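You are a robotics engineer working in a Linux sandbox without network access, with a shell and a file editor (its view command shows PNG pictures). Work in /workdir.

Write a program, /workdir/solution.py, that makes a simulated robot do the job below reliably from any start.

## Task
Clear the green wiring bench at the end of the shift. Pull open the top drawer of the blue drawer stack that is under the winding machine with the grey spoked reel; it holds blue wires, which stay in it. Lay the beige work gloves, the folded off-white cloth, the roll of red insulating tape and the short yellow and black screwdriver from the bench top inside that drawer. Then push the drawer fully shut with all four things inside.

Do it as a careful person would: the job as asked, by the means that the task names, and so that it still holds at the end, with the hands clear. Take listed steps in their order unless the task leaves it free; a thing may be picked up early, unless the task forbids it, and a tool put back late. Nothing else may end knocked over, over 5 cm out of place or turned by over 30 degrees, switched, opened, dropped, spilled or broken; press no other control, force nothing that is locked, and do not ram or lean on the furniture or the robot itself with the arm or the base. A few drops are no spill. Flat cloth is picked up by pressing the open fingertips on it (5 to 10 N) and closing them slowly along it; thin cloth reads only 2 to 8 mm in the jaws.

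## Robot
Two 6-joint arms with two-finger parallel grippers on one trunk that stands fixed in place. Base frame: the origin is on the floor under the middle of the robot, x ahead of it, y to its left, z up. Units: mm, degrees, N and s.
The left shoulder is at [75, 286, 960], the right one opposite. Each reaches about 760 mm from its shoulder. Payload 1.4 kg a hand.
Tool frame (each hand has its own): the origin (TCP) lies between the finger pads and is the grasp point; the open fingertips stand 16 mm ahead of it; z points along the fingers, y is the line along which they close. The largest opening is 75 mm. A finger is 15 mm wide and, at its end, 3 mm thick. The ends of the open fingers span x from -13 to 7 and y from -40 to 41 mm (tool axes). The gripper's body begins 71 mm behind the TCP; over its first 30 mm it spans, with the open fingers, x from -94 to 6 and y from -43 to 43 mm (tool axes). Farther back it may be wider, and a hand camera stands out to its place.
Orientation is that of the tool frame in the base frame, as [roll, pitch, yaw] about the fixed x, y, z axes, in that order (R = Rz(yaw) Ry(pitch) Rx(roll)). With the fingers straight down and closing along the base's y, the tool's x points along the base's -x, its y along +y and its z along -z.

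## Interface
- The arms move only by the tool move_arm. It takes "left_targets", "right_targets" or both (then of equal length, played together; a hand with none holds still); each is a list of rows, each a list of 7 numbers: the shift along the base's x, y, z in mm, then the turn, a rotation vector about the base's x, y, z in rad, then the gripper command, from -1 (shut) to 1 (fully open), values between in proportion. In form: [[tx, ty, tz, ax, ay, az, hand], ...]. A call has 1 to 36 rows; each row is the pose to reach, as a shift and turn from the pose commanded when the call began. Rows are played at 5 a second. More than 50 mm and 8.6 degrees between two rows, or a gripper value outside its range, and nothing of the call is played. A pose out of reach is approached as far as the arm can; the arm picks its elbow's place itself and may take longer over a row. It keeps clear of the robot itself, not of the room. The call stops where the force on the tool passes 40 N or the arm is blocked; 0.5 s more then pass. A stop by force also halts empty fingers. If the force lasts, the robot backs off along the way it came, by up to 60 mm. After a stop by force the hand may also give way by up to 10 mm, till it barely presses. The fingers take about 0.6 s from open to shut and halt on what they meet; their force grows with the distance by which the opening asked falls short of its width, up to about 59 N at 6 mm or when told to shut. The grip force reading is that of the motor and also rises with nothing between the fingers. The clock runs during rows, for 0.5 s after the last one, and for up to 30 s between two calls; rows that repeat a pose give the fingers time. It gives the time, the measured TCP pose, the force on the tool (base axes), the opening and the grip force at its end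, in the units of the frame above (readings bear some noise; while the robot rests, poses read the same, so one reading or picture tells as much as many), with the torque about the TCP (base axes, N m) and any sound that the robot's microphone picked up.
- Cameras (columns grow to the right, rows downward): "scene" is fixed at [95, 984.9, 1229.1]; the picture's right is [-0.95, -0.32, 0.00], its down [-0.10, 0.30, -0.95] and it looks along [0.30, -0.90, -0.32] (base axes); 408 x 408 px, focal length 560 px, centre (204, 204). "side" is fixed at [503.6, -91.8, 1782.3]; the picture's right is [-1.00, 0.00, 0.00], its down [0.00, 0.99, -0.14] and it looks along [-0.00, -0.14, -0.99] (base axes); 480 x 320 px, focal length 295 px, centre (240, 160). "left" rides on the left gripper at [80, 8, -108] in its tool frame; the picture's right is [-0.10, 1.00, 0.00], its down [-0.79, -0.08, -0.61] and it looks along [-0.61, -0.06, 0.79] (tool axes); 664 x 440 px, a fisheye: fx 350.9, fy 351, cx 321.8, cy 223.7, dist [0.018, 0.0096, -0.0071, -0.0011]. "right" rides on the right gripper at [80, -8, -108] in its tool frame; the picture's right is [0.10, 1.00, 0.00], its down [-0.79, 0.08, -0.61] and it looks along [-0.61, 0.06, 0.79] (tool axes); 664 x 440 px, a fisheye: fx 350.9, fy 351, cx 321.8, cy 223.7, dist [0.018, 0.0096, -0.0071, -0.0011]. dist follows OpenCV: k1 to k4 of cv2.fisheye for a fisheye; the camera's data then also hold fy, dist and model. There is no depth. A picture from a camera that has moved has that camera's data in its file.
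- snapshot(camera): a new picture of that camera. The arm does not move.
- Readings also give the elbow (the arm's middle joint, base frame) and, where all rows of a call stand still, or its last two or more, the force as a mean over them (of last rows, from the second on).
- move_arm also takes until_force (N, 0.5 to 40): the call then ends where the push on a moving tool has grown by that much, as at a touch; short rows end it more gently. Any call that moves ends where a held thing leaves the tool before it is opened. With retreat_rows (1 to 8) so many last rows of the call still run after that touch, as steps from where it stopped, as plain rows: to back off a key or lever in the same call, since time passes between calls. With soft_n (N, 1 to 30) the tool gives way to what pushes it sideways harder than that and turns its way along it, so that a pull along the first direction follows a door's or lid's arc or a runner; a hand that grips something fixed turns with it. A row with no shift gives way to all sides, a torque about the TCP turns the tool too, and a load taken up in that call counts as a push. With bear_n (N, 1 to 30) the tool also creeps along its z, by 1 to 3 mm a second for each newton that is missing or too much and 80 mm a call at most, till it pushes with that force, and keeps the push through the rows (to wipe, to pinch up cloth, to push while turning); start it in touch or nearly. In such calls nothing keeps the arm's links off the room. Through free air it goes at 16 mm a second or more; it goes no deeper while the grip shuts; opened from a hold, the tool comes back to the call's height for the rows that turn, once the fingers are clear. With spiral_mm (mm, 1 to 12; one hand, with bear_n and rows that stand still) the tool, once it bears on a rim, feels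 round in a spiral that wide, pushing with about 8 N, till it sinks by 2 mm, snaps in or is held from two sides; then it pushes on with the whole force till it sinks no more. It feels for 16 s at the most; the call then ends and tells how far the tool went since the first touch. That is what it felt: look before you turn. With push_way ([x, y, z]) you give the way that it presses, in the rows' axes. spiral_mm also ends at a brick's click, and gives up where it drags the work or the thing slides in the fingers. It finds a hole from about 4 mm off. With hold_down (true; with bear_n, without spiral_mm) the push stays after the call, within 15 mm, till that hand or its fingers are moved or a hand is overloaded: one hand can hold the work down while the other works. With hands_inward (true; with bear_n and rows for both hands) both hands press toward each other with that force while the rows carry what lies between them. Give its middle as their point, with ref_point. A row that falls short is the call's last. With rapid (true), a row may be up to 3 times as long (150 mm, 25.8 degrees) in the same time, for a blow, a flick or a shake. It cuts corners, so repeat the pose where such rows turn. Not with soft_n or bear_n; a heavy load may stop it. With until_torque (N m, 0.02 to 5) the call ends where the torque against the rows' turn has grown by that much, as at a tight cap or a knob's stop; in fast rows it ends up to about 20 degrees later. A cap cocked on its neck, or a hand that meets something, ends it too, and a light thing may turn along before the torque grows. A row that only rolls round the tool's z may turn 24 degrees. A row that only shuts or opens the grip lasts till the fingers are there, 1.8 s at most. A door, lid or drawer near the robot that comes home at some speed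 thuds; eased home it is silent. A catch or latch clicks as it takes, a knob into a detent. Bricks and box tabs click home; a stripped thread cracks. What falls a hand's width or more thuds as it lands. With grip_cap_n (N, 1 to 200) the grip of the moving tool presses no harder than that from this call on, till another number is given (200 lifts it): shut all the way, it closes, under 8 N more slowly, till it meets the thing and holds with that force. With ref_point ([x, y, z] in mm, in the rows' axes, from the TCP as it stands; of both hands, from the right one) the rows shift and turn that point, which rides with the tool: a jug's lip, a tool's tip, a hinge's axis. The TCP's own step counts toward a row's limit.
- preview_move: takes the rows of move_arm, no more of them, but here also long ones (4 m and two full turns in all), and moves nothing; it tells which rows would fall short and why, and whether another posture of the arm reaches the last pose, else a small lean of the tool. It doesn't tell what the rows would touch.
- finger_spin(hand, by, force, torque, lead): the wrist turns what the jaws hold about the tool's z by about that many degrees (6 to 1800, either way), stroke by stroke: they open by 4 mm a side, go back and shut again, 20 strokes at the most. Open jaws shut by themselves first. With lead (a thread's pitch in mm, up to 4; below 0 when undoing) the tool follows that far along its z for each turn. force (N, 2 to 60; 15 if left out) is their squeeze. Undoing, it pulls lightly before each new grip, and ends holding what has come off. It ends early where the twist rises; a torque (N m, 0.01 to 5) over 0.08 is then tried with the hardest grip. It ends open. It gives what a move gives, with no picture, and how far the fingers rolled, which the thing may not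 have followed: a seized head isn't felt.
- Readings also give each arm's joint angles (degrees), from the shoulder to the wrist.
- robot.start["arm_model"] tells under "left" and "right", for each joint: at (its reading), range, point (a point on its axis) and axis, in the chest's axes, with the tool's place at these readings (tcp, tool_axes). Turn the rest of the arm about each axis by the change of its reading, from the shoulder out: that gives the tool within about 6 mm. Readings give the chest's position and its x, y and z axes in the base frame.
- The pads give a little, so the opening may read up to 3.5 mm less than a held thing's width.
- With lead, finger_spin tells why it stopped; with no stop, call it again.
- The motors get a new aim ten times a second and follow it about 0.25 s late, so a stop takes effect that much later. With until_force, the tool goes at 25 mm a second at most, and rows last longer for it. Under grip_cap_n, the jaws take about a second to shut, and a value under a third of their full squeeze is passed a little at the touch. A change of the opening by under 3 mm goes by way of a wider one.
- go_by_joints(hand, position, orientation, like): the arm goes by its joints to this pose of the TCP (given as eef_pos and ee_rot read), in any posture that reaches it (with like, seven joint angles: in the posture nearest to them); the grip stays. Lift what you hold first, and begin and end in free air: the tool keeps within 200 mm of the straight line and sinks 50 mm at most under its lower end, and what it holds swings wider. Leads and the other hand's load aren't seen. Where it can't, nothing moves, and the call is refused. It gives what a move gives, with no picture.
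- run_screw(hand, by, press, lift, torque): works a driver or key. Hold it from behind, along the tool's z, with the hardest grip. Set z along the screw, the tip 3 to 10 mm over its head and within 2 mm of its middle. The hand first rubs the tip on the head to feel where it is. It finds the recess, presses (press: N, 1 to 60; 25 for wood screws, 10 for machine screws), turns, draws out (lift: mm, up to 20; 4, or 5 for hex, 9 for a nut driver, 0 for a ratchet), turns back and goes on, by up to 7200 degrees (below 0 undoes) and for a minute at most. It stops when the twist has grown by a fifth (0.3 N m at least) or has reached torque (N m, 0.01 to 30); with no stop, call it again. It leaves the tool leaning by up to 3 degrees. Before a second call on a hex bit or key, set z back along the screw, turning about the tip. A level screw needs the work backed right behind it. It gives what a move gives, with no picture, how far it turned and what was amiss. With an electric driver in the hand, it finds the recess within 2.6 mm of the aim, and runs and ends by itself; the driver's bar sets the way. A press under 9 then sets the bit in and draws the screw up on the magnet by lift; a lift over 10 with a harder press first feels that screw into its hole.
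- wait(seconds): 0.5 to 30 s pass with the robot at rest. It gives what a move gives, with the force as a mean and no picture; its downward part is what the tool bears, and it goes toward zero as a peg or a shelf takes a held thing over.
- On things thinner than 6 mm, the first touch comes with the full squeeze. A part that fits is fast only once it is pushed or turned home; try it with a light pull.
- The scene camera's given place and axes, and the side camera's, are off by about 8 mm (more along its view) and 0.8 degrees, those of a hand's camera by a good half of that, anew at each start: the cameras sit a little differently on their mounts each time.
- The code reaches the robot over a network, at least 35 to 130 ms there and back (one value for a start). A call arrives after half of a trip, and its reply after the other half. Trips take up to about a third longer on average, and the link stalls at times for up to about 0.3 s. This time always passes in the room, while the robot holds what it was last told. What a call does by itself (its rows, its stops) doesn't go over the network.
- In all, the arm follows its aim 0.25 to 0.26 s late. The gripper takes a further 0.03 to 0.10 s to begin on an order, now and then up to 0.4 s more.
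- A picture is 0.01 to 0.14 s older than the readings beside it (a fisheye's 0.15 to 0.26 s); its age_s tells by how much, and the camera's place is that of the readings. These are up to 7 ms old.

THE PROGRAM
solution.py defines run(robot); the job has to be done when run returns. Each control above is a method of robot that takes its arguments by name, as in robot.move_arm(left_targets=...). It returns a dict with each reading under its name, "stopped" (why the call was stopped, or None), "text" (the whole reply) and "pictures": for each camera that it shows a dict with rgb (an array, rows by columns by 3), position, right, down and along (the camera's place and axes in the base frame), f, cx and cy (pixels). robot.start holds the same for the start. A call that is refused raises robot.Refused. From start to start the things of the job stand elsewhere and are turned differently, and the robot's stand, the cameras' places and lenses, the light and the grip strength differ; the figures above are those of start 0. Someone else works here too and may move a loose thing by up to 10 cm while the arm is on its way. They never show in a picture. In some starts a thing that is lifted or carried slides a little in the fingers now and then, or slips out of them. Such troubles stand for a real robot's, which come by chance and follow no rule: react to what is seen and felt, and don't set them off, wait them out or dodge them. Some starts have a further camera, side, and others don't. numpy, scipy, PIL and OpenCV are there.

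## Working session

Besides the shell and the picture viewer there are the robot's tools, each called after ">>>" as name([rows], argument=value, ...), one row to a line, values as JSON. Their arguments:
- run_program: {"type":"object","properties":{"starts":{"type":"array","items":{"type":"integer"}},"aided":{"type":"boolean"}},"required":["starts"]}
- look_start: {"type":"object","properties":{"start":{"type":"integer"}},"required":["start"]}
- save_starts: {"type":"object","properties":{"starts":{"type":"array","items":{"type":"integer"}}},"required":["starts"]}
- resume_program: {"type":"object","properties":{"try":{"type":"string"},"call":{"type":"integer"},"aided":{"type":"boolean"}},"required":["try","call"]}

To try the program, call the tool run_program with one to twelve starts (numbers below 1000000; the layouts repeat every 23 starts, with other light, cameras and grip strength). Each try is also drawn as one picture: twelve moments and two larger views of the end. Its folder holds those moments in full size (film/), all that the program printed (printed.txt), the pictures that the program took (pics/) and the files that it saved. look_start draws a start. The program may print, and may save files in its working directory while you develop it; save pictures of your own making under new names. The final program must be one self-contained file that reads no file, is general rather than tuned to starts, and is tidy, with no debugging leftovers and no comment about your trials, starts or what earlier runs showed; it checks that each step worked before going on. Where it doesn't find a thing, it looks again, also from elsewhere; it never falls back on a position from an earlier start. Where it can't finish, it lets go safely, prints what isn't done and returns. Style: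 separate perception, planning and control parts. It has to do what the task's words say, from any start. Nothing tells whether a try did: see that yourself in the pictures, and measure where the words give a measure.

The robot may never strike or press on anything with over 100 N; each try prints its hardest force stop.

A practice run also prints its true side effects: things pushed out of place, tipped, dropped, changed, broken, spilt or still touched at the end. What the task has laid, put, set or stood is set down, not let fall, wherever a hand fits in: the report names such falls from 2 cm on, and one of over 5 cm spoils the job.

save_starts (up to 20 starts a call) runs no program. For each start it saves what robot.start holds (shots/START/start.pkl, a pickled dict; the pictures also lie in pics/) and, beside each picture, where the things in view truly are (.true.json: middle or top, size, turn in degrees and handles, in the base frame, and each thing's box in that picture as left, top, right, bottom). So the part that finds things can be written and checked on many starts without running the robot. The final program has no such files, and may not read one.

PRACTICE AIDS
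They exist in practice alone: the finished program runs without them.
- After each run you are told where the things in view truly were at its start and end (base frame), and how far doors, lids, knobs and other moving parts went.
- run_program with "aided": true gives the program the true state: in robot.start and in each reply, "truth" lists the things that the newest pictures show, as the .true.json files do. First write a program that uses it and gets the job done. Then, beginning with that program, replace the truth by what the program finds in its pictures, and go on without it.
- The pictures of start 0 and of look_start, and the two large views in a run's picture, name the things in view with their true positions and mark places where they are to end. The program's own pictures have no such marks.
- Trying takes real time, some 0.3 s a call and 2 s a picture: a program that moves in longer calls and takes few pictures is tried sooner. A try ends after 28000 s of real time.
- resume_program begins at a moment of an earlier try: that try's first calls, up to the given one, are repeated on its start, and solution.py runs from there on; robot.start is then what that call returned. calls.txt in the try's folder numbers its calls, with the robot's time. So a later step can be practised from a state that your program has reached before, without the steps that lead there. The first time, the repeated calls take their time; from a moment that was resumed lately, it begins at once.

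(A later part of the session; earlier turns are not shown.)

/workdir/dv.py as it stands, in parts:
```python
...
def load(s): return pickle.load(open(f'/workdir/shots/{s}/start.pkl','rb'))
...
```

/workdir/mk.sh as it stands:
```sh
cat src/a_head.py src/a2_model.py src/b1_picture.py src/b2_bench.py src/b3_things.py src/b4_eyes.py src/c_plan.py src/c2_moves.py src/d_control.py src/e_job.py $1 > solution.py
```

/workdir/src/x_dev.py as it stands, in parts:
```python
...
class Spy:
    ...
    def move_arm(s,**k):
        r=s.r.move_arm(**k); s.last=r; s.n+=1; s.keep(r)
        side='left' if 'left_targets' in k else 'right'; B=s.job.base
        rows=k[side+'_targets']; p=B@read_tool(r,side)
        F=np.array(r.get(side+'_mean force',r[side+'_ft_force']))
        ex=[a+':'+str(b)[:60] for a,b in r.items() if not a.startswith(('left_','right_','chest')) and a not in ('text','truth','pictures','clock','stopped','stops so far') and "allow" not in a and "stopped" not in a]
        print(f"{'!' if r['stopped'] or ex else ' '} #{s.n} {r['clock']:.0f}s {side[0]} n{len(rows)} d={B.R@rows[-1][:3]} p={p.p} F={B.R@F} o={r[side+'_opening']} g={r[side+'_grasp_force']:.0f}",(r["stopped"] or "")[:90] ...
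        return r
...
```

```bash
cd /workdir; cat src/x_dev.py; cat fake.py; cat src/b4_eyes.py; cat sub.py; cat lg.sh; cat f.sed
```

```text
import pickle, time, traceback
np.set_printoptions(precision=1, suppress=True, linewidth=220)
REC=[]
def T(truth,name):
    for t in truth or []:
        if name in t['name'] and 'centre' in t: return t
def true_base(truth):
    D=T(truth,'drawer'); a=unit(D['axis']); h=np.array(D['handles'][0])-a*D['now']; h[2]=0
    return Pose(h,np.array([[a[1],-a[0],0],a,UP]).T).inverse()
def tplace(t,B,n):
    c=B.out(t['centre'])
    if n=='screwdriver': ax=unit((c-B.out(t['handles'][0]))*[1,1,0]); return np.r_[(c-22*ax)[:2],bearing(ax)]
    if n=='cloth': o=B.out(t['corners']); return np.r_[c[:2],bearing(o[1]-o[0])]
    return np.r_[c[:2],bearing(B.R@heading(np.radians(t['yaw']))) if n=='gloves' else 0]
class Spy:
    """logs calls and records pictures"""
    def __init__(s,robot):
        s.r=robot; s.start=robot.start; s.Refused=robot.Refused; s.last=robot.start; s.n=0; s.job=None
        s.truth={}; s.keep(robot.start); s.base=true_base(s.truth.values()) if T(s.truth.values(),'drawer') else None
    def keep(s,r):
        for t in r.get('truth') or []:
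            if 'centre' in t: s.truth[t['name']]=t
    def move_arm(s,**k):
        r=s.r.move_arm(**k); s.last=r; s.n+=1; s.keep(r)
        side='left' if 'left_targets' in k else 'right'; B=s.job.base
        rows=k[side+'_targets']; p=B@read_tool(r,side)
        F=np.array(r.get(side+'_mean force',r[side+'_ft_force']))
        ex=[a+':'+str(b)[:60] for a,b in r.items() if not a.startswith(('left_','right_','chest')) and a not in ('text','truth','pictures','clock','stopped','stops so far') and "allow" not in a and "stopped" not in a]
        print(f"{'!' if r['stopped'] or ex else ' '} #{s.n} {r['clock']:.0f}s {side[0]} n{len(rows)} d={B.R@rows[-1][:3]} p={p.p} F={B.R@F} o={r[side+'_opening']} g={r[side+'_grasp_force']:.0f}",(r["stopped"] or "")[:90],*ex)
        return r
    def snapshot(s,camera):
        r=s.r.snapshot(camera=camera); s.n+=1; s.keep(r); s.shot=r
        return r
    def __getattr__(s,k): return getattr(s.r,k)
def show(spy,name):
    t=T(spy.truth.values(),name); B=spy.base
    if not t or not B: return ''
    if name=='cloth': return f"true {B.out(t['centre'])} top {t['top_z']} open {t['lies_open']}"
    return f"true {B.out(t['centre'])} tilt {t['tilt']} {t['foot_top_z']}"
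def wrapm(cls,name,after=None,before=None):
    f=getattr(cls,name)
    def g(self,*a,**k):
        if before: before(self,*a,**k)
        r=f(self,*a,**k)
        if after: after(self,r,*a,**k)
        return r
    setattr(cls,name,g)
def _look_before(self,hand,*a): self._pre=(hand.pose,hand.doubt,self.drawn)
def _look(self,p,hand,*a):
    spy=self.robot; D=T(spy.truth.values(),'drawer')
    REC.append(dict(n=spy.n,cam=hand.side,pic=spy.shot['pictures'][hand.side],truth=list(spy.truth.values()),tool=self._pre[0],doubt=self._pre[1],drawn=self._pre[2],opening=hand.opening,things={k:(t.pose.p,t.pose.R) for k,t in self.things.items()},error=p.error,held=hand.held))
    REC[-1]['tool']=(self._pre[0].p,self._pre[0].R); REC[-1]['read']=(hand.read.p,hand.read.R); REC[-1]['zeros']=hand.arm.zeros.copy()
    print(f"  look {len(REC)-1} #{spy.n} {hand.side[0]} at {hand.pose.p.round()} fits {FITS[0]} d {np.degrees(p.error[:3])} {p.error[3:]} sum {np.degrees(hand.error(hand.read)[:3])} {hand.error(hand.read)[3:]} drawn {self.drawn:.1f}",D['now'] if D else '')
def _sight(self,found,p,names):
    spy=self.robot; out=''
    for n in found:
        th=self.things[n]; me=np.r_[th.middle[:2],bearing(th.axis)]; out+=f' {n} ({me[0]:.0f} {me[1]:.0f} {np.degrees(me[2]):.0f})'
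        t=T(spy.truth.values(),n)
        if t and spy.base: e=me-tplace(t,spy.base,n); out+=' e(%.0f %.0f %.0f)'%(e[0],e[1],np.degrees(wrap(e[2],th.shape.symmetry or 1e-9)))
    print('    sight',out,'' if len(names)>1 or found else 'NOT '+names[0])
wrapm(Worker,'look',_look,_look_before); wrapm(Worker,'sight',_sight)
wrapm(Hand,'press',lambda s,r,*a,**k:print('    press','%.1f'%r,s.pose.p,'aim',s.aim.p))
wrapm(Hand,'grip',lambda s,r,n,*a,**k:print('    grip',n,s.opening))
wrapm(Job,'put_away',lambda s,r,n:print('   laid',n,np.round(s.laid[n][:4]),show(s.robot,n)),lambda s,n:print('==',n,'#%d'%s.robot.n,s.robot.last['clock']))
for _n in ('open_drawer','shut_drawer','drag','search_bench','search_drawer'): wrapm(Job,_n,None,lambda s,*a,_n=_n,**k:print('--',_n,*a[:1],'#%d'%s.robot.n))
FITS=[0]
def _logf(name,fmt):
    f=globals()[name]
    def g(*a,**k):
        r=f(*a,**k); fmt(r,*a); return r
    globals()[name]=g
_logf('align',lambda r,*a:FITS.__setitem__(0,r[1]))
def _area(p,n,d):
    return top_view(p,TELLTALES[n][0],np.add(open_floor(d,12)[:4],(0,0,-50,0)),FLOOR+12,bench_solids(d))[1].sum()*16
_logf('find_in_drawer',lambda r,p,n,d:print('    in drawer',n,p and _area(p,n,d),r and np.round(r[:4])))
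_logf('still_there',lambda r,*a:print('    still',r))
DEPTH=[0]
def _plan(name):
    f=globals()[name]
    def g(room,arm,*a,**k):
        DEPTH[0]+=1; r=f(room,arm,*a,**k); DEPTH[0]-=1
        if r and not DEPTH[0]: print('   ',name,'%.1f'%r.cost,'s%.0f'%min(arm.postures(P.p,P.R)[1] for P in r.poses),r.poses[-1].p.round(),np.degrees(arm.posture(r.poses[-1])).round())
        return r
    globals()[name]=g
for _n in ('plan_pull','plan_drawer','plan_gloves','plan_transfer','plan_pinch','plan_drag','plan_set_down','plan_spread'): _plan(_n)
_init=Worker.__init__
def _init2(self,robot):
    robot.job=self; _init(self,robot); print('base',self.base.p,np.degrees(bearing(self.base.R[:,0])).round(1),robot.base and robot.base.p)
Worker.__init__=_init2
_run=run
def run(robot):
    spy=Spy(robot); pickle.dump(robot.start,open('start.pkl','wb'))
    with open('log.txt','w') as f, contextlib.redirect_stdout(f):
        try: _run(spy); print('clock',spy.last['clock'],'calls',spy.n)
        except Exception: print(traceback.format_exc())
        finally: pickle.dump(REC,open('rec.pkl','wb'))
    print(*[l for l in open('log.txt') if l[0] not in ' -=b'][-14:],sep='')
"""kinematic stand-in for the robot and the cameras, to try the planning offline"""
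import sys,pickle,copy,types,os
os.system('sh mk.sh src/x_dev.py; cp solution.py /tmp/fake_sol.py') if len(sys.argv)<4 else 0
exec(open('/tmp/fake_sol.py').read())
from tab import truth
class Fake:
    class Refused(Exception): pass
    def __init__(s,n):
        s.start=pickle.load(open(f'shots/{n}/start.pkl','rb')); s.start['truth']=list(truth(n).values())
        s.r={k:v for k,v in s.start.items() if k.startswith(('left_','right_','clock'))}; s.r['stopped']=None
    def move_arm(s,**k):
        side='left' if 'left_targets' in k else 'right'; rows=np.array(k[side+'_targets'])
        assert len(rows)<=36 and np.linalg.norm(np.diff(np.vstack([np.zeros(7),rows])[:,:3],axis=0),axis=1).max()<=50
        Rs=Rotation.from_rotvec(np.vstack([np.zeros(7),rows])[:,3:6]); assert (Rs[1:]*Rs[:-1].inv()).magnitude().max()<0.15
        P=read_tool(s.r,side); row=rows[-1].copy()
        s.r=dict(s.r); s.r[side+'_eef_pos']=P.p+row[:3]; s.r[side+'_ee_rot']=Rotation.from_matrix(turn(row[3:6])@P.R).as_euler('xyz',degrees=True)
        s.r[side+'_opening']=max((row[6]+1)*37.5,W[0]); s.r['clock']+=len(rows)*.2+.5
        return s.r
W=[0]; PL={}; MOD=eval(sys.argv[2]) if len(sys.argv)>2 else {}
Eyes.__init__=lambda s,r:None
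def fb(s):
    B=s.robot.base; PL.clear()
    for n in THINGS: PL[n]=tplace(T(s.robot.truth.values(),n),B,n)+MOD.get(n,0)
    return B,s.robot.start
Worker.find_base=fb
Worker.look=lambda s,h,*a:None
def sight(s,p,names):
    for n in names: s.things[n]=Thing(level_pose([*PL[n][:2],TOP],PL[n][2]),SHAPES[n][0])
    return list(names)
Worker.sight=sight
still_there=lambda *a:True
find_in_drawer=lambda p,n,d:(-142,142,d-212,d-106,FLOOR,611)
def press(s,way,free,most,*a,**k):
    d=35 if way[2]<-.9 else free+25
    if way[2]<-.9 and s.held: d=most-30
    s.shift(d*way); s.shift(5*way); return 5.0
Hand.press=press
_g=Hand.grip
def grip(s,n,*a,**k): W[0]=np.mean(GRIPS[n]); _g(s,n,*a,**k); W[0]=W[0]
Hand.grip=grip
_l=Hand.let_go
def lg(s,w): W[0]=0; _l(s,w)
Hand.let_go=lg
_sb=Job.search_bench
def sb(s,n,*a,**k):
    if n in s.things: PL[n][:2]=s.things[n].middle[:2]; print('   now at',PL[n])
    return _sb(s,n,*a,**k)
Job.search_bench=sb
if __name__=='__main__':
    import io
    for n in eval(sys.argv[1]):
        f=io.StringIO(); t0=time.time(); W[0]=0
        with contextlib.redirect_stdout(f):
            try: spy=Spy(Fake(n)); _run(spy); print('clock %.0f'%spy.last['clock'])
            except Exception as e: print('   ERR',repr(e),traceback.format_exc().splitlines()[-6:-1])
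        open(f'/tmp/fake{n}.txt','w').write(f.getvalue())
        L=[l.strip() for l in f.getvalue().splitlines() if not l.startswith(('  #','==','--','base','    grip','   laid'))]
        print(n,'%.0fs'%(time.time()-t0),' | '.join(l.split(' [')[0].replace('plan_','')+(' ['+l.split(' [')[1] if l.startswith(('plan_set','plan_spr','now')) else '') for l in L),flush=True)
# =============================================================================
# Perception: the cameras
# =============================================================================

class Eyes:
    """The robot's cameras, and where those of the hands sit on their grippers."""

    def __init__(self, robot):
        self.robot = robot
        start, shots = robot.start, robot.start["pictures"]
        self.cameras = {name: Camera(shot) for name, shot in shots.items()}
        self.mounts = {side: find_mount(self.cameras[side], shots[side], read_tool(start, side),
                                        start[f"{side}_opening"]) for side in SIDES}

    def shoot(self, name):
        return self.robot.snapshot(camera=name)["pictures"][name]

    def fixed_picture(self, name, shot, base):
        given = base @ given_pose(shot)
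        return Picture(self.cameras[name], shot["rgb"], given, given.p, FIXED_SPREAD)

    def hand_picture(self, side, shot, tool, opening, spread=HAND_SPREAD):
        """The picture of a hand that is taken to be at the pose tool."""
        picture = Picture(self.cameras[side], shot["rgb"], self.mounts[side], tool.p, spread)
        picture.blank_out(gripper_bodies(opening))
        picture.given = tool @ picture.given
        return picture

    def find_base(self, shots, readings):
        """The robot's base frame in the bench frame, or None if the bench does not show well."""
        def pictures(base):
            return [self.hand_picture(name, shot, base @ read_tool(readings, name), readings[f"{name}_opening"])
                    if name in SIDES else self.fixed_picture(name, shot, base) for name, shot in shots.items()]

        model = borders_of([(*body[:3], True) for body in bench_bodies(0)])
        base = guess_bench(pictures(level_pose(np.zeros(3), 0))).inverse()
        for freedom in ((25, 25, 0.05), (15, 15, 0.03)):
            move, fits = align(pictures(base), model, bench_solids(0), freedom)
            base = level_pose([*move[:2], 0], move[2]).inverse() @ base
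        return base if fits.sum() > 500 else None


def sub(f,a,b,n=0):
    f='/workdir/src/'+f+'.py'; s=open(f).read(); assert a in s,(f,a); open(f,'w').write(s.replace(a,b) if not n else s.replace(a,b,n))
def cut(f,a,b,new):
    f='/workdir/src/'+f+'.py'; s=open(f).read(); i=s.index(a); j=s.index(b,i+1) if b else len(s); open(f,'w').write(s[:i]+new+s[j:])
# lg.sh RUN [from,to] [all]
d=runs/$1; f=$d/log.txt; [ -f $f ] || f=$d/printed.txt
if [ -n "$3" ]; then cat -n $f; else cat -n $f | grep -v "^ *[0-9]*.  #"; fi | awk -v r="${2:-1,99999}" 'BEGIN{split(r,a,",")} $1>=a[1]&&$1<=a[2]' | sed 's/\t/ /; s/  */ /g; s/\. / /g; s/\.\]/]/g; s/\[ /[/g' | cut -c1-${4:-170}
s/The bench is cleared and the drawer is shut./OK/; s/\. / /g; s/  */ /g; s/set_down/sd/g; s/drawer/dr/g; s/gloves/gl/g
```

```bash
cd /workdir; cat t36.py; cat t24.py; cat src/b3_things.py | sed -n 1,226p | grep -n "def \|^[A-Z]" ; grep -n "def open_floor" -A8 src/*.py; cat tab.py
```

```text
exec(open('t24.py').read().split("if __name__=='__main__':\n  for")[0])
# where can each arm set down, for tilts of the grasp
for n,drawn in ((0,374),(1,374),(4,374),(6,374),(12,374),(20,374),(3,347),(8,347),(2,276)):
    j=setup(n,drawn); j.things={}
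    print(n,j.base.p.round(),np.degrees(bearing(j.base.R[:,0])).round())
    rows={}
    for h in j.hands:
        room=j.room(h,None,True)
        xs=np.arange(150,-151,-30); ys=np.arange(15,drawn-80,35)
        for y in ys:
            s=''
            for x in xs:
                az,tilt,roll=grid(degrees(0,330,30),degrees(0,49,7),[0,np.pi])
                axes=leaning(az,tilt,roll); on=np.array([x,y,622.])
                q,left=h.arm.postures(on,axes); ok=(left>17)&(h.arm.joint_room(q)>.08)
                if ok.any():
                    ok[ok]=room.clearance(h.arm,q[ok],75,NO_LOAD,10*UP)>10
                s+=str(int(np.degrees(tilt[ok].min())/7+.5)) if ok.any() else '.'
            rows.setdefault(y,[]).append(s)
    for y,r in rows.items(): print('   %4d'%y,*r,'W' if drawn-225<y<drawn-95 else '',sep='  ')
import sys
sys.argv=['x','[]','{}','x']
exec(open('fake.py').read().split("if __name__")[0])
def setup(n,drawn,dbase=(0,0,0),mod={}):
    global MOD
    MOD=mod
    import io
    with contextlib.redirect_stdout(io.StringIO()):
        spy=Spy(Fake(n)); spy.base=spy.base.shifted(np.array(dbase,float)); j=Job(spy)
    j.drawn=drawn; j.sight(None,THINGS); j.laid['wires']=(-142,142,drawn-212,drawn-106,FLOOR,611)
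    return j
def explain(room,arm,poses,opening,tips_back):
    out=[]
    for i,(a,b) in enumerate(zip(poses,poses[1:])):
        for t in (0,.25,.5,.75):
            P=a.toward(b,t); q=arm.posture(P)
            balls=arm.balls(q,opening); balls[-6:,:3]+=tips_back
            g=room.gaps(balls); k=np.argmin(g+np.r_[[-5]*10,[0]*(len(g)-10)])
            out.append(f"{i+t:.2f}:{room.clearance(arm,q,opening,NO_LOAD,tips_back):.0f}(b{k})")
    print(' '.join(out))
if __name__=='__main__':
  for n in (3,8,2):
    j=setup(n,366 if n!=2 else 276)
    for h in j.hands:
        room=j.room(h,'gloves',True)
        p=plan_gloves(room,h.arm,j.things['gloves'],j.laid['wires'])
        if p: explain(room,h.arm,p.poses,62,14*OUT); print([P.p.round() for P in p.poses]); print(np.degrees([h.arm.posture(P) for P in p.poses]).round())
5:GRID = 4.0                              # mm between the points of a view from above
6:WORK_AREA = (-760, 250, -560, EDGE)
7:GOOD_MATCH = 0.71
8:LEAST_DENSITY = {"gloves": 0.1, "cloth": 0.25, "tape": 0.15, "screwdriver": 0.008}
9:TELLTALES = {"gloves": ("beige", 3000), "cloth": ("cream", 2500), "tape": ("red", 500),     # colour, square mm
33:    def middle(self):
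37:    def axis(self):
41:    def place(self):
45:    def outline(self):
49:    def box(self):
52:    def follow(self, earlier, pose):
58:def polygon(*corners):
63:def rim(line, step):
69:def slab(line, height, step):
79:def surroundings(line, height, step, gap):
86:def turned_part(*profile):
93:def tape_shape():
101:def screwdriver_shape():
113:def gloves_shape():
122:def cloth_shape(length, width):
128:SHAPES = {"gloves": [gloves_shape()], "tape": [tape_shape()], "screwdriver": [screwdriver_shape()],
132:def top_view(picture, material, area, height, solids):
141:def likeness(picture, shape, places, solids=()):
157:def settle_shape(picture, shape, places):
169:def fit_thing(picture, shape, places, solids):
178:def find_thing(picture, name, solids):
195:def track_thing(picture, thing, solids):
203:def still_there(picture, thing, solids):
212:def open_floor(drawn, margin=0.0):
217:def find_in_drawer(picture, name, drawn):
src/b3_things.py:212:def open_floor(drawn, margin=0.0):
src/b3_things.py-213-    """The part of the drawer's floor that is not under the bench, as a tall box."""
src/b3_things.py-214-    return INSIDE[0] + margin, INSIDE[1] - margin, EDGE + margin, INSIDE[3] + drawn - margin, 0, 2 * TOP
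src/b3_things.py-215-
src/b3_things.py-216-
src/b3_things.py-217-def find_in_drawer(picture, name, drawn):
src/b3_things.py-218-    """A box round what has the colour of a thing in the drawer, or None if there is too little of it."""
src/b3_things.py-219-    material, least_area = TELLTALES[name]
src/b3_things.py-220-    area = np.add(open_floor(drawn, 12)[:4], (0, 0, -50, 0))
import pickle,json,glob,os,numpy as np
def truth(s):
    T={}
    for f in glob.glob(f'shots/{s}/pics/*.true.json'):
        for t in json.load(open(f))['things']: T[t['name']]=t
    return T
if __name__=='__main__':
  for s in sorted(int(x) for x in os.listdir('shots')):
    T=truth(s); d=pickle.load(open(f'shots/{s}/start.pkl','rb'))
    D=T['blue wire drawer']; a=np.array(D['axis'][:2]); a/=np.linalg.norm(a); h=np.array(D['handles'][0]); u=np.array([a[1],-a[0]])
    ang=np.degrees(np.arctan2(a[1],a[0]))
    def L(p): p=np.array(p[:2])-h[:2]; return '(%4d,%4d)'%(p@u,p@a)
    o=f"{s:2d} h={h} ang={ang:5.1f} "
    for n in ['work gloves','wiping cloth','insulating tape','stubby screwdriver']:
        t=T.get(n)
        if t: o+=f"{n.split()[1][:4]} {[int(x) for x in t['centre']]} {L(t['centre'])} y{t.get('yaw',0):.0f} "
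        else: o+=n+' NONE '
    print(o, list(d['pictures']).__len__(), [n for n in T if n not in ['work gloves','wiping cloth','insulating tape','stubby screwdriver','blue wire drawer']].__len__())
```

```bash
cd /workdir; cat src/b3_things.py; cat src/b2_bench.py
```

```text
# =============================================================================
# Perception: the loose things
# =============================================================================

GRID = 4.0                              # mm between the points of a view from above
WORK_AREA = (-760, 250, -560, EDGE)
GOOD_MATCH = 0.71
LEAST_DENSITY = {"gloves": 0.1, "cloth": 0.25, "tape": 0.15, "screwdriver": 0.008}
TELLTALES = {"gloves": ("beige", 3000), "cloth": ("cream", 2500), "tape": ("red", 500),     # colour, square mm
             "screwdriver": ("yellow", 90), "wires": ("violet", 1500)}


@dataclass
class Shape:
    """How a thing looks that lies on level ground, with its origin on the ground under its middle.

    Each part is a material, whether it is there (1) or not (-1), and points with their normals.
    The first part's material is the one that gives the thing away.
    """
    corners: np.ndarray
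    height: float
    symmetry: float         # the least turn that leaves it alike
    parts: list


@dataclass
class Thing:
    """A loose thing on the bench, as it was seen."""
    pose: Pose
    shape: Shape

    @property
    def middle(self):
        return self.pose.p

    @property
    def axis(self):
        return self.pose.R[:, 0]

    @property
    def place(self):
        return np.r_[self.middle[:2], bearing(self.axis)]

    @property
    def outline(self):
        return self.pose.out(self.shape.corners)

    @property
    def box(self):
        return *box_round(self.outline)[:4], TOP, TOP + self.shape.height

    def follow(self, earlier, pose):
        """A pose that was meant for an earlier sight of the thing, moved along with it."""
        spin = wrap(bearing(self.axis) - bearing(earlier.axis), min(self.shape.symmetry, np.pi) or 1e-9)
        return level_pose(self.middle, spin) @ pose.shifted(-earlier.middle)


def polygon(*corners):
    """A closed level line through some corners, anticlockwise."""
    return np.array([(x, y, 0) for x, y in corners + corners[:1]], float)


def rim(line, step):
    """Points along a closed level line, and its outward normals."""
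    points = trace(line, 0.0, step)
    return points, np.cross(unit(trace(line, 0.1, step) - points), UP)


def slab(line, height, step):
    """Points and normals on the top and the sides of an upright prism."""
    low, high = line.min(0), line.max(0)
    spots = np.stack(grid(*(np.linspace(a + 3, b - 3, int((b - a) / step) + 1) for a, b in zip(low[:2], high[:2]))), -1)
    spots = spots[[cv2.pointPolygonTest(line[:, :2].astype(np.float32), tuple(spot), False) > 0 for spot in spots]]
    points, normals = rim(line, step)
    return (np.vstack([np.c_[spots, np.full(len(spots), height)], points - 2 * normals + height / 2 * UP]),
            np.vstack([np.tile(UP, (len(spots), 1)), normals + 0.2 * UP]))


def surroundings(line, height, step, gap):
    """Points just outside an upright prism: on the ground if seen from their side, else level with its top."""
    points, normals = rim(line, step)
    points = points + gap * normals
    return np.vstack([points, points + height * UP]), np.vstack([normals, -normals]) + 0.3 * UP


def turned_part(*profile):
    """Points and normals on a body of revolution that lies along x; the profile gives x, radius and slope."""
    x, radius, slope = (np.repeat(column, 9)[:, None] for column in np.array(profile, float).T)
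    radial = np.tile(heading(degrees(-30, 210, 30))[:, [2, 0, 1]], (len(profile), 1))
    return x * ALONG + radius * radial + 16.5 * UP, unit(radial - slope * ALONG)


def tape_shape():
    circle = heading(degrees(0, 360, 20))
    up = np.tile(UP, (len(circle), 1))
    red = (np.vstack([22 * circle + 19 * UP, 29 * circle + 19 * UP, 31 * circle + 3 * UP, 31 * circle + 11 * UP]),
           np.vstack([up, up, circle, circle]))
    return Shape(31 * circle[:-1], 19, 0, [("red", 1, *red), ("red", -1, *surroundings(31 * circle, 19, 10, 3))])


def screwdriver_shape():
    """Its origin is under the middle of the handle."""
    line = polygon((-25, -17), (27, -17), (70, -3), (70, 3), (27, 17), (-25, 17))
    butt = turned_part((-24, 6, 4), (-21, 12, 1.2), (-17, 16, 0.5))
    collar = turned_part((20, 13, 0), (24, 13, 0), (27, 9, -5))
    grip = turned_part((-11, 17, 0), (-3, 17, 0), (5, 16.5, -0.1), (13, 14.5, -0.3))
    shaft = np.arange(34, 68, 3)[:, None] * ALONG + 15 * UP
    return Shape(line[:-1], 33, 2 * np.pi, [("yellow", 1, *np.hstack([butt, collar])), ("grey", 1, *grip),
                                            ("grey", 1, shaft, np.tile(UP, (len(shaft), 1))),
                                            ("ground", 1, *surroundings(line, 25, 8, 5))])


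def gloves_shape():
    """The fingers point along x; the upper glove's thumb is on the side of y."""
    hand = polygon((-54, -63), (95, -63), (119, 8), (108, 50), (58, 52), (52, 70), (30, 72), (-10, 54), (-48, 54))
    cuff = polygon((-133, -70), (-56, -63), (-50, 54), (-127, 68))
    line = np.vstack([cuff[:1], hand[1:-1], cuff[3:]])
    return Shape(line[:-1], 26, 2 * np.pi, [("beige", 1, *slab(hand, 19, 14)), ("white", 1, *slab(cuff, 15, 20)),
                                            ("beige", -1, *surroundings(hand, 19, 12, 5))])


def cloth_shape(length, width):
    line = polygon((-1, -1), (1, -1), (1, 1), (-1, 1)) * [length / 2, width / 2, 0]
    return Shape(line[:-1], 14, np.pi / 2 if length == width else np.pi,
                 [("white", 1, *slab(line, 6, 12)), ("pale", -1, *surroundings(line, 8, 12, 5))])


SHAPES = {"gloves": [gloves_shape()], "tape": [tape_shape()], "screwdriver": [screwdriver_shape()],
          "cloth": [cloth_shape(*size) for size in ((130, 130), (130, 80), (90, 90), (190, 130), (255, 130))]}


def top_view(picture, material, area, height, solids):
    """A grid of points on a level area, and where the picture shows a material on them."""
    points = level_grid(area, height, GRID)
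    shown = picture.look_up(material, points) > 0.5
    shown &= unit(picture.pose.p - points)[..., 2] > 0.3
    shown[shown] = ~hidden(points[shown], picture.pose.p, solids)
    return points, shown


def likeness(picture, shape, places, solids=()):
    """For each place (x, y, turn) and each part of a shape that lies there on the bench:
    how much of it the picture shows, and how much of it looks right."""
    axes = turn(places[:, 2:] * UP)
    origins = np.c_[places[:, :2], np.full(len(places), TOP)][:, None]
    shown, right = [], []
    for material, sign, points, normals in shape.parts:
        points = points @ np.swapaxes(axes, 1, 2) + origins
        weights = ((unit(picture.pose.p - origins) @ axes)[:, 0] @ normals.T).clip(1e-6)
        values = picture.look_up(material, points)
        weights *= (np.isfinite(values) & ~hidden(points, picture.pose.p, solids)) / weights.sum(1, keepdims=True)
        shown.append(weights.sum(1))
        right.append(np.nansum(weights * (values if sign > 0 else 1 - values), 1))
    return np.array(shown).T, np.array(right).T


def settle_shape(picture, shape, places):
    """The place near one of some places where a shape fits the picture best and lies on the bench."""
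    size = np.linalg.norm(shape.corners, axis=1).max()
    around = np.stack(grid(*[(-1, 0, 1)] * 3), -1) * [0.15 * size, 0.15 * size, 0.3 * (shape.symmetry > 0)]
    for keep, scale in ((8, 0.5), (5, 0.3), (3, 0.2), (1, 0.12), (1, 0.07), (1, 0.04), (1, 0)):
        shown, right = likeness(picture, shape, places)
        front = places[:, 1] + np.max(turn(places[:, 2:] * UP)[:, 1] @ shape.corners.T, 1)
        places = places[np.argsort(np.sum(0.5 * shown - right, 1) + ramp(front - EDGE, 50, 90))[:keep]]
        places = np.unique((places[:, None] + scale * around).reshape(-1, 3), axis=0)
    return places[0]


def fit_thing(picture, shape, places, solids):
    """A thing of a shape near one of some places, how much it looks like one, and how much of it shows."""
    place = settle_shape(picture, shape, places)
    shown, right = (values[0] for values in likeness(picture, shape, place[None], solids))
    matches = (right + 0.03) / (shown + 0.06)
    return (Thing(level_pose([*place[:2], TOP], place[2]), shape), (place[1] < EDGE) * (matches.mean() + matches[0]) / 2,
            min(shown[0], shown.mean(), shown.min() + 0.45))


def find_thing(picture, name, solids):
    """A thing that the picture shows well, anywhere on the bench, or None. Its usual shape is tried first."""
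    for shape, least_shown in zip(SHAPES[name], itertools.chain([0.8], itertools.repeat(0.96))):
        points, mask = top_view(picture, shape.parts[0][0], WORK_AREA, TOP + shape.height / 2, solids)
        size = np.linalg.norm(shape.corners, axis=1).max()
        density = ndimage.gaussian_filter(mask.astype(float), size / 3 / GRID)
        peaks = (density == ndimage.maximum_filter(density, int(size / GRID))) & (density > LEAST_DENSITY[name])
        offsets, turns = np.linspace(-0.6, 0.6, 9) * size, np.arange(0, shape.symmetry + 0.01, 0.3)
        fits = [fit_thing(picture, shape, np.stack(grid(x + offsets, y + offsets, some), -1), solids)
                for x, y, _ in points[peaks][np.argsort(-density[peaks])][:3]
                for some in np.array_split(turns, len(turns) // 7 + 1)]
        thing, match, shown = max(fits, key=lambda fit: fit[1], default=(None, 0, 0))
        if match > GOOD_MATCH:
            return thing if shown > least_shown else None
    return None


def track_thing(picture, thing, solids):
    """A thing where the picture shows it, at least in part, close to where it was seen before; or None."""
    turns = (-0.25, 0, 0.25) if thing.shape.symmetry else [0]
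    places = np.stack(grid(np.arange(-18, 19, 6), np.arange(-18, 19, 6), turns), -1) + thing.place
    seen, match, shown = fit_thing(picture, thing.shape, places, solids)
    return seen if match > GOOD_MATCH and shown > 0.42 else None


def still_there(picture, thing, solids):
    """Whether a picture from any side agrees that a thing has not been moved along the bench."""
    offsets = np.arange(-110, 111, 10)
    places = thing.place + np.outer(offsets, ALONG)
    shown, right = likeness(picture, thing.shape, places, solids)
    scores = np.sum(right - 0.5 * shown, 1)
    return scores[np.abs(offsets) <= 20].max() > scores.max() - 0.05


def open_floor(drawn, margin=0.0):
    """The part of the drawer's floor that is not under the bench, as a tall box."""
    return INSIDE[0] + margin, INSIDE[1] - margin, EDGE + margin, INSIDE[3] + drawn - margin, 0, 2 * TOP


def find_in_drawer(picture, name, drawn):
    """A box round what has the colour of a thing in the drawer, or None if there is too little of it."""
    material, least_area = TELLTALES[name]
    area = np.add(open_floor(drawn, 12)[:4], (0, 0, -50, 0))
    points, mask = top_view(picture, material, area, FLOOR + 12, bench_solids(drawn))
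    if mask.sum() * GRID ** 2 < least_area:
        return None
    return box_round(np.percentile(points[mask], (3, 97), axis=0), 8)


# =============================================================================
# Perception: the gripper and the bench
# =============================================================================

def finger_line(side, opening):
    """The outline of a finger in the tool frame, clockwise as the hand's camera sees it."""
    return (FINGER * [1, side, 1] + [0, side * opening / 2, 0])[::side]


def gripper_bodies(opening):
    half = opening / 2 + 27
    return [finger_line(-1, opening), finger_line(1, opening), box_corners((-94, 8, -half, half, -101, -58))]


def find_mount(camera, data, tool, opening):
    """The pose of a hand's camera in the tool frame, from where it shows the fingers."""
    given = tool.inverse() @ given_pose(data)
    picture = Picture(camera, data["rgb"], given, given.p, MOUNT_SPREAD)
    align([picture], lambda eye: [Border(finger_line(side, opening), "dark") for side in (-1, 1)])
    return picture.pose


def bench_solids(drawn):
    reels = [(x - radius, x + radius, back, front, z - radius, z + radius) for x, z, radius, back, front in REELS]
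    return FURNITURE[:2] + MACHINES + reels + [moved_box(box, drawn * OUT) for box in DRAWER]


def bench_bodies(drawn):
    """Convex parts of the bench: points, a material, whether that is their own (1)
    or the one round them (-1), and whether they belong to the top drawer."""
    bar = rings(np.outer([-1, 1], BAR[0] * ALONG), BAR[1], ALONG)
    bodies = [(box_corners(MAT), "green", 1, False), (box_corners(BOARD), "wood", 1, False),
              (box_corners(MACHINES[0]), "green", -1, False), (box_corners(MACHINES[1]), "green", -1, False),
              (rings([FLANGE[:3]], FLANGE[3], OUT), "wood", 1, False), (box_corners(STACK), "blue", 1, False),
              (box_corners(DRAWER[0]) + drawn * OUT, "blue", 1, True),
              (box_corners(LABELS[0]) + drawn * OUT, "blue", -1, True), (bar + [0, drawn, HANDLE], "blue", -1, True)]
    for drop in np.arange(3) * HANDLES[1]:
        bodies += [(box_corners(LABELS[1]) - drop * UP, "blue", -1, False),
                   (bar + (HANDLES[0] - drop) * UP, "blue", -1, False)]
    return bodies


def borders_of(bodies):
    """The model of some convex bodies that align() takes."""
    return lambda eye: [Border(silhouette(points, eye), *rest) for points, *rest in bodies]


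def guess_bench(pictures):
    """The bench's pose in the pictures' frame to a few centimetres, by trying all against patches of colour."""
    def patch(xs, ys, zs, material, sign):
        return np.array(list(itertools.product(xs, ys, zs)), float), material, sign

    along = np.arange(-800, 250, 100)
    patches = [patch(along, [-50, -110], [800], "green", 1), patch(along, [10, 50], [800], "green", -1),
               patch([-300, -200, -100, 0, 100, 190, -620, -720], [-225], [820], "green", -1),
               patch([-400, -470, -540], [-190, -420], [800], "green", 1),
               patch([-190, -120, 120, 190], [-38], [700, 600, 500], "blue", 1),
               patch([-270, -350, -450], [-38], [700, 600, 500], "blue", -1),
               patch([-290, -228, -166], [-252], [940, 1000, 1060], "wood", 1)]
    weights = [1.0 if picture.camera.bend is None else 0.5 for picture in pictures]
    maps = [{name: cv2.GaussianBlur(np.nan_to_num(picture.maps[name]), (0, 0), 2 / weight ** 2)
             for name in ("green", "blue", "wood")} for picture, weight in zip(pictures, weights)]

    def scores(places):
        total = np.zeros(len(places))
        cos, sin = np.cos(places[:, 2:]), np.sin(places[:, 2:])
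        for points, material, sign in patches:
            x, y, z = points.T
            world = np.stack([places[:, :1] + cos * x - sin * y, places[:, 1:2] + sin * x + cos * y, z + 0 * cos], -1)
            for picture, colours, weight in zip(pictures, maps, weights):
                total += sign * weight * np.nansum(sample(colours[material], picture.project(world)), 1)
        return total

    places = np.stack(grid(np.arange(100, 900, 50), np.arange(-700, 701, 50), degrees(-20, 200, 7.5)), -1)
    in_front = np.sin(places[:, 2]) * places[:, 0] - np.cos(places[:, 2]) * places[:, 1]
    places = places[(in_front > 200) & (np.hypot(places[:, 0], places[:, 1]) < 950)]
    around = np.stack(grid(*[(-1, 0, 1)] * 3), -1) * [50, 50, 0.13]
    for keep, scale in ((40, 0.5), (10, 0.25), (4, 0.12), (1, 0.0)):
        places = places[np.argsort(-scores(places))[:keep]]
        places = np.unique((places[:, None] + scale * around).reshape(-1, 3), axis=0)
    return level_pose([*places[0, :2], 0], places[0, 2])
```

```bash
cd /workdir; python fake.py "[]"; time OMP_NUM_THREADS=1 python t36.py; cat shots/0/pics/*side*.true.json | python -c "
import sys,json
d=json.load(sys.stdin)
for t in d['things']: print({k:v for k,v in t.items() if k!='box'})" | cut -c1-330
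```

```text
0 [-440.  431.    0.] -45.0
     15  .....66555.  .........5.  
     50  .665554444.  .....65532.  
     85  .5544333124  .....65531.  
    120  .4321000014  .....65500.  
    155  53110000004  .....64300.  W
    190  53000000004  .....64310.  W
    225  42000000014  .....64531.  W
    260  42222222224  .......554.  W
1 [-390.  481.    0.] -45.0
     15  ...........  .......555.  
     50  ....666555.  ....654322.  
     85  .6655544445  ....643100.  
    120  .5444333124  ....543000.  
    155  .4321000014  ...6542000.  W
    190  43100000004  ...6541000.  W
    225  52000000014  ...6542101.  W
    260  42222222224  .....55444.  W
4 [-390.  431.    0.] -45.0
     15  ...6655555.  .......555.  
     50  .6554444334  ....543322.  
     85  .4433310024  ...6543000.  
    120  43100000014  ...6541000.  
    155  42000000004  ...6541000.  W
    190  50000000004  ...6541000.  W
    225  41000000014  ...6543101.  W
    260  42222222224  .....55444.  W
6 [-440.  481.    0.] -45.0
     15  ...........  .........5.  
     50  ......6665.  ......6543.  
     85  ..66555444.  .....65531.  
    120  .6554433324  .....65530.  
    155  .5433100024  .....65500.  W
    190  64110000004  .....64600.  W
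    225  53000000014  .....64321.  W
    260  .2222222224  .......554.  W
12 [-490.  431.    0.] -45.0
     15  ......6655.  ...........  
     50  ...6655444.  ........6..  
     85  .6654443334  ........6..  
    120  .5443100014  ........6..  
    155  .4311000004  ...........  W
    190  54000000004  ...........  W
    225  52000000014  ........6..  W
    260  42222222224  ........6..  W
20 [-291.  531.    0.] -45.0
     15  ...........  ....6555555  
     50  ...........  .6543210024  
     85  ...6666666.  .6541000004  
    120  .555544455.  .5430000004  
    155  .444332333.  65430000004  W
    190  .4300010145  65410000004  W
    225  43000000034  65311000014  W
    260  .222222222.  ..444442224  W
3 [-290.  431.    0.] -45.0
     15  .655555555.  ....5555555  
     50  .444433334.  65432000024  
     85  .331001022.  65430000004  
    120  42100000014  65300000004  
    155  40000000004  64300000004  W
    190  41000000014  64321000014  W
    225  42111111124  .6553311124  W
    260  ...........  ....6555555  
8 [-240.  481.    0.] -45.0
     15  ...........  ..555555555  
     50  .655555566.  54320000024  
     85  .444444445.  53100000004  
    120  .331111233.  53000000004  
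    155  43100000134  52000000004  W
    190  43000000034  51100000014  W
    225  .211111112.  53331111124  W
    260  ...........  ...55555555  
2 [-190.  531.    0.] -90.0
     15  5555555555.  .........6.  
     50  4200000033.  ......6554.  
     85  42000000034  .....65....  W
    120  42000000025  ....654....  W
    155  42111111124  .......2...  W
    190  55555555555  ...........  
{'name': 'blue wire drawer', 'centre': [768.0, -145.0, 641.0], 'handles': [[616.0, 6.0, 699.0]], 'moves': 'slides', 'axis': [-0.71, 0.71, 0.0], 'now': 0.0, 'shut_open': [0.0, 400.0]}
{'name': 'work gloves', 'centre': [486.0, -228.0, 813.0], 'size': [270.0, 161.0, 26.0], 'yaw': 45.0, 'tilt': 0, 'foot_top_z': [800.0, 826.0]}
{'name': 'wiping cloth', 'centre': [530.0, -503.0, 803.0], 'corners': [[531.0, -409.0, 802.0], [439.0, -501.0, 801.0], [530.0, -595.0, 801.0], [621.0, -502.0, 801.0]], 'top_z': 817.0, 'own_corners': [[530.0, -595.0, 801.0], [535.0, -592.0, 803.0], [531.0, -589.0, 804.0], [526.0, -590.0, 806.0]], 'lies_open': 0.27}
{'name': 'insulating tape', 'centre': [696.0, -55.0, 809.0], 'size': [62.0, 62.0, 19.0], 'yaw': 153.0, 'tilt': 0, 'foot_top_z': [800.0, 819.0]}
{'name': 'stubby screwdriver', 'centre': [305.0, -414.0, 816.0], 'size': [95.0, 36.0, 33.0], 'yaw': 176.0, 'tilt': 0, 'foot_top_z': [800.0, 833.0], 'handles': [[331.0, -415.0, 816.0]]}
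{'name': 'terminal crimper power switch', 'centre': [316.0, -599.0, 1030.0], 'handles': [[312.0, -595.0, 1030.0]], 'moves': 'turns', 'axis': [0.71, -0.71, 0.0], 'pivot': [325.0, -608.0, 1030.0], 'now': 0.0, 'shut_open': [0.0, 90.0]}
real	0m22.444s
user	0m22.257s
sys	0m0.177s
```

```bash
cd /workdir; cat t37.py; sh lg.sh 016_start56 1,200 all 200 | grep -n -A22 "grip gloves" | head -50
```

```text
import re,os,sys,pickle,numpy as np
exec(open('/tmp/fake_sol.py').read())
for run in sorted(os.listdir('runs')):
    if run[:3] in ('015','016') and os.path.exists(f'runs/{run}/rec.pkl'):
        L=open(f'runs/{run}/log.txt').read(); m=re.search(r'base \[(.*?)\] (\S+)',L); st=pickle.load(open(f'runs/{run}/start.pkl','rb'))
        base=level_pose(np.array(m[1].split(),float),np.radians(float(m[2]))); cmd={s[0]:(base@read_tool(st,s)).p for s in SIDES}
        out=[]; big=[]; g=9; lost=set()
        for l in L.splitlines():
            if 'grip gloves' in l: g=-1; out.append(last)
            m=re.match(r'(.) #(\d+) \d+s (.) n\d+ d=\[(.*?)\] p=\[(.*?)\]',l)
            if m:
                d,p=(np.array(x.split(),float) for x in (m[4],m[5])); s=m[3]; cmd[s]=cmd[s]+d; last=(cmd[s]-p).round().astype(int).tolist(); g+=1
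                if 'out of reach' in l: lost.add(s)
                if g<3: out.append(('?' if s in lost else '')+str(last))
                elif np.linalg.norm(last)>33 and s not in lost: big.append((m[2],last))
                if 'commanded pose is now' in l or 'stopped in' in l: cmd[s]=p; lost.discard(s)
        print(run,*out[:4],'big',len(big),big[:3])
62: 62 grip gloves 26.5
63- 63 ! #46 96s l n17 d=[1.1 -1.3 156.7] p=[-258.9 9 973.8] F=[0.9 1.2 0.1] o=26.1 g=55 stopped in row 17 (left hand): the arm was blocked; the commanded pose is now the measured
64- 64 the left arm was stopped: stopped in row 17 (left hand): the arm was blocked; the commanded pose is now the measured one
65- 65 #47 99s l n15 d=[122.4 152.4 -7.3] p=[-137.2 160.3 958.6] F=[-0.5 -3.3 -4.6] o=26.1 g=55 
66- 66 ! #48 101s l n14 d=[1.4 -9.8 -178.8] p=[-137.5 160.3 891.6] F=[-2 1.7 1.9] o=26.1 g=55 left hand out of reach, approached as far as the arm can:row 7 (row 7: joint 4 at its end (1 is at the should
67- 67 #49 103s l n3 d=[0 0 0] p=[-137.1 157.7 898.6] F=[-0.6 1 -0.1] o=40.2 g=0 
68- 68 #50 104s l n2 d=[0.2 31 35.3] p=[-137.1 185.8 938.7] F=[0.6 -1.8 -3.3] o=40.2 g=0 
69- 69 == gloves #50 103.8
70- 70 -- search_drawer gloves #50
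71- 71 #51 108s l n15 d=[226.8 95.5 -10.6] p=[88.7 283.6 930.1] F=[-3.4 -0.2 -0.4] o=40.2 g=0 
72- 72 #52 109s l n2 d=[0 0 0] p=[89.3 283.6 930.8] F=[-4.8 1.3 -0.5] o=74.9 g=0 
73- 73 look 8 #53 l at [80 279 929] fits [164 67] d [-0.5 0 0.4] [-12 -7.8 2.9] sum [3.8 5.2 1.3] [-9.7 -4.5 -2.2] drawn 365.8 366.9
74- 74 in drawer gloves 15472 [-124 32 -40 92]
75- 75 laid gloves [-124 32 -40 92] true [-77.1 -10.6 646 ] tilt 180 [603.0, 688.0]
76- 76 == cloth #53 109.4
77- 77 plan_pinch 1.8 s77 [-436 -242 820] [-28 52 76 56 13 -70]
78- 78 #54 114s l n15 d=[-5.1 429 57.8] p=[89.4 710.9 990.3] F=[3.2 1.2 2.4] o=74.9 g=0 
79- 79 #55 122s r n27 d=[211.1 -225.5 -74 ] p=[-449.8 -228.1 922.4] F=[0.3 1.4 -0.1] o=74.9 g=0 
80- 80 look 9 #56 r at [-457 -235 925] fits [171 53] d [1 -0.4 0.6] [-3.7 -2.6 -0.6] sum [-1 -1 -0.3] [-7.2 -7.3 2.6] drawn 362.2 366.9
81- 81 sight cloth (-420 -301 92) e(1 -1 2) 
82- 82 #57 124s r n4 d=[16.4 -9.9 -70.3] p=[-435.4 -241.8 856 ] F=[0.5 -2.8 2.4] o=74.9 g=0 
83- 83 #58 124s r n1 d=[2 3.8 -3.9] p=[-434.7 -238.5 852.5] F=[0.8 -0.4 2.2] o=74.9 g=0 
84- 84 look 10 #59 r at [-444 -246 855] fits [135 42] d [-0.1 0.1 -0.4] [-2.5 0.4 -0.4] sum [-1.1 -0.9 -0.6] [-9.6 -7.3 2.7] drawn 360.3 366.9
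```

```bash
cd /workdir; python t37.py | cut -c1-200; sh lg.sh 016_start56 44,63 all 200
```

```text
015_start47 [0, 0, -2] [-2, -5, 36] [1, -7, 4] [1, -7, 4] big 0 []
015_start51 [0, 0, 0] [0, -3, 33] [1, -4, 2] [0, -5, 3] big 0 []
015_start53 [-1, 0, 2] [-2, -5, 33] [1, -6, 2] [1, -7, 4] big 0 []
015_start55 [1, 0, -3] [0, -6, 36] [-3, 29, -91] [-8, 44, -130] big 2 [('162', [217, 358, -13]), ('187', [87, 70, 8])]
015_start56 [23, 26, -89] [4, 0, 32] [-2, 4, 9] [1, 4, 9] big 10 [('13', [-38, 0, 28]), ('274', [9, 6, -34]), ('275', [10, 2, -39])]
015_start57 [0, -1, 6] [0, -3, 36] [2, -4, 5] [3, -8, 12] big 0 []
015_start59 [0, 0, 0] [0, -3, 32] [1, -5, 3] [1, -5, 3] big 0 []
015_start61 [-1, 0, -4] [-3, -2, 28] [-1, -5, 4] [-1, -10, 8] big 2 [('13', [12, 33, -4]), ('224', [-6, -33, 22])]
015_start64 [-1, -1, 6] [-2, -3, 29] [-1, -6, 4] [-2, -12, 8] big 3 [('11', [2, 35, -9]), ('12', [2, 45, -12]), ('13', [5, 34, -8])]
015_start65 [-1, 1, 0] [-2, -5, 32] [1, -5, 3] [1, -6, 4] big 0 []
015_start72 [4, 36, 51] ?[3, 34, 84] ?[5, 34, 50] ?[5, 36, 46] big 0 []
015_start77 big 0 []
016_start51 [-2, 1, -3] [-4, -3, 33] [0, -2, 10] [1, -4, 6] big 0 []
016_start55 [0, -1, 1] [-1, -4, 36] [1, -2, 14] [5, -5, 21] big 0 []
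016_start56 [0, 0, 1] ?[-2, -3, 46] [1, 1, 8] ?[2, -9, -104] big 0 []
016_start77 [1, -1, 0] [0, -3, 38] [2, -2, 13] [2, -3, 16] big 0 []
016_start94 [1, 1, -7] [-2, -4, 28] [1, -2, 22] [-3, -8, 8] big 0 []
016_start95 [0, 176, 0] ?[-1, 173, 30] ?[2, 175, 5] ?[4, 172, 15] big 0 []
 44 look 7 #30 l at [-235 33 824] fits [212 0] d [1.8 -1.8 0.4] [13.9 -0.3 -4.4] sum [7.6 -2 1.3] [14.6 -11.2 -40 ] drawn 366.8 366.9
 45 still True
 46 #31 77s l n1 d=[-11.5 7 0 ] p=[-261.6 51.1 863.4] F=[0.4 0.1 2.4] o=62.4 g=0 
 47 #32 79s l n4 d=[-0.5 -28.3 -6.4] p=[-263.7 25.9 858.2] F=[0.1 4.4 4.1] o=62.4 g=0 
 48 #33 80s l n2 d=[0.9 -3.6 -0.5] p=[-263.2 22.6 858.2] F=[-0.3 4 2.4] o=62.4 g=0 
 49 #34 81s l n2 d=[0.7 -3.5 -0.9] p=[-262.7 18.8 857.5] F=[0.4 3.7 2.8] o=62.4 g=0 
 50 #35 82s l n2 d=[0.4 -3.5 -1 ] p=[-262.3 15.2 855.8] F=[0.2 3.5 2.7] o=62.4 g=0 
 51 #36 82s l n2 d=[0.1 -3.6 -0.5] p=[-261.9 11.1 855.5] F=[0.7 4.6 3.8] o=62.4 g=0 
 52 #37 84s l n2 d=[-0.1 -3.5 -0.8] p=[-261.9 8.1 855 ] F=[0.2 3 3.8] o=62.4 g=0 
 53 #38 84s l n2 d=[-0.2 -3.5 -0.9] p=[-262 4.3 854.1] F=[1.1 4.5 4.3] o=62.4 g=0 
 54 #39 85s l n2 d=[-0.2 -3.5 -0.9] p=[-262.2 2.1 854 ] F=[1.8 6.5 4.3] o=62.4 g=0 
 55 #40 86s l n2 d=[-0.1 -3.5 -1.1] p=[-261.9 2 853.6] F=[3.5 15.6 6.5] o=62.0 g=0 
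 56 press 4.8 [-246.8 -8.1 812.2] aim [-247.2 -14.7 810.3]
 57 #41 87s l n1 d=[0.1 4.9 -0 ] p=[-262.2 2.2 853.7] F=[1.3 5.7 6.2] o=62.0 g=0 
 58 #42 88s l n1 d=[0.1 5.8 0.5] p=[-262.4 6.2 848.6] F=[0.1 -1.4 0.8] o=62.4 g=0 
 59 #43 89s l n1 d=[0.3 1.8 5.7] p=[-260.8 10.5 842.7] F=[-0 -1.6 -1.6] o=62.4 g=0 
 60 #44 90s l n1 d=[-1.4 -2.5 11.6] p=[-261.7 9.1 850.9] F=[-0.1 -0.6 -2.6] o=62.4 g=0 
 61 #45 91s l n5 d=[0 0 0] p=[-261.9 7.4 861.7] F=[-0.3 -1 -1 ] o=26.5 g=55 
 62 grip gloves 26.5
 63 ! #46 96s l n17 d=[1.1 -1.3 156.7] p=[-258.9 9 973.8] F=[0.9 1.2 0.1] o=26.1 g=55 stopped in row 17 (left hand): the arm was blocked; the commanded pose is now the measured
```

```bash
cd /workdir; sed -n 40,50p runs/016_start56/calls.txt | cut -c1-250; cat > solution.py <<'E'
import numpy as np
def run(robot):
    s=robot.start
    def show(r): print(r['clock'],r['left_eef_pos'],r['left_ee_rot'],r['left_joint angles'],r['left_ft_force'],r.get('stopped'),[k for k in r if 'reach' in k])
    show(s)
    for i in range(5):
        show(robot.move_arm(left_targets=[[0,0,10*k,0,0,0,-1] for k in (1,2,3)]))
    for i in range(3): show(robot.wait(seconds=0.5))
E
```

```text
40 86.4 s move_arm
41 87.2 s move_arm
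42 88.0 s move_arm
43 88.7 s move_arm
44 89.5 s move_arm
45 91.3 s move_arm
46 95.8 s move_arm
47 99.4 s move_arm
48 101.4 s move_arm
49 102.8 s move_arm
50 103.8 s move_arm
```

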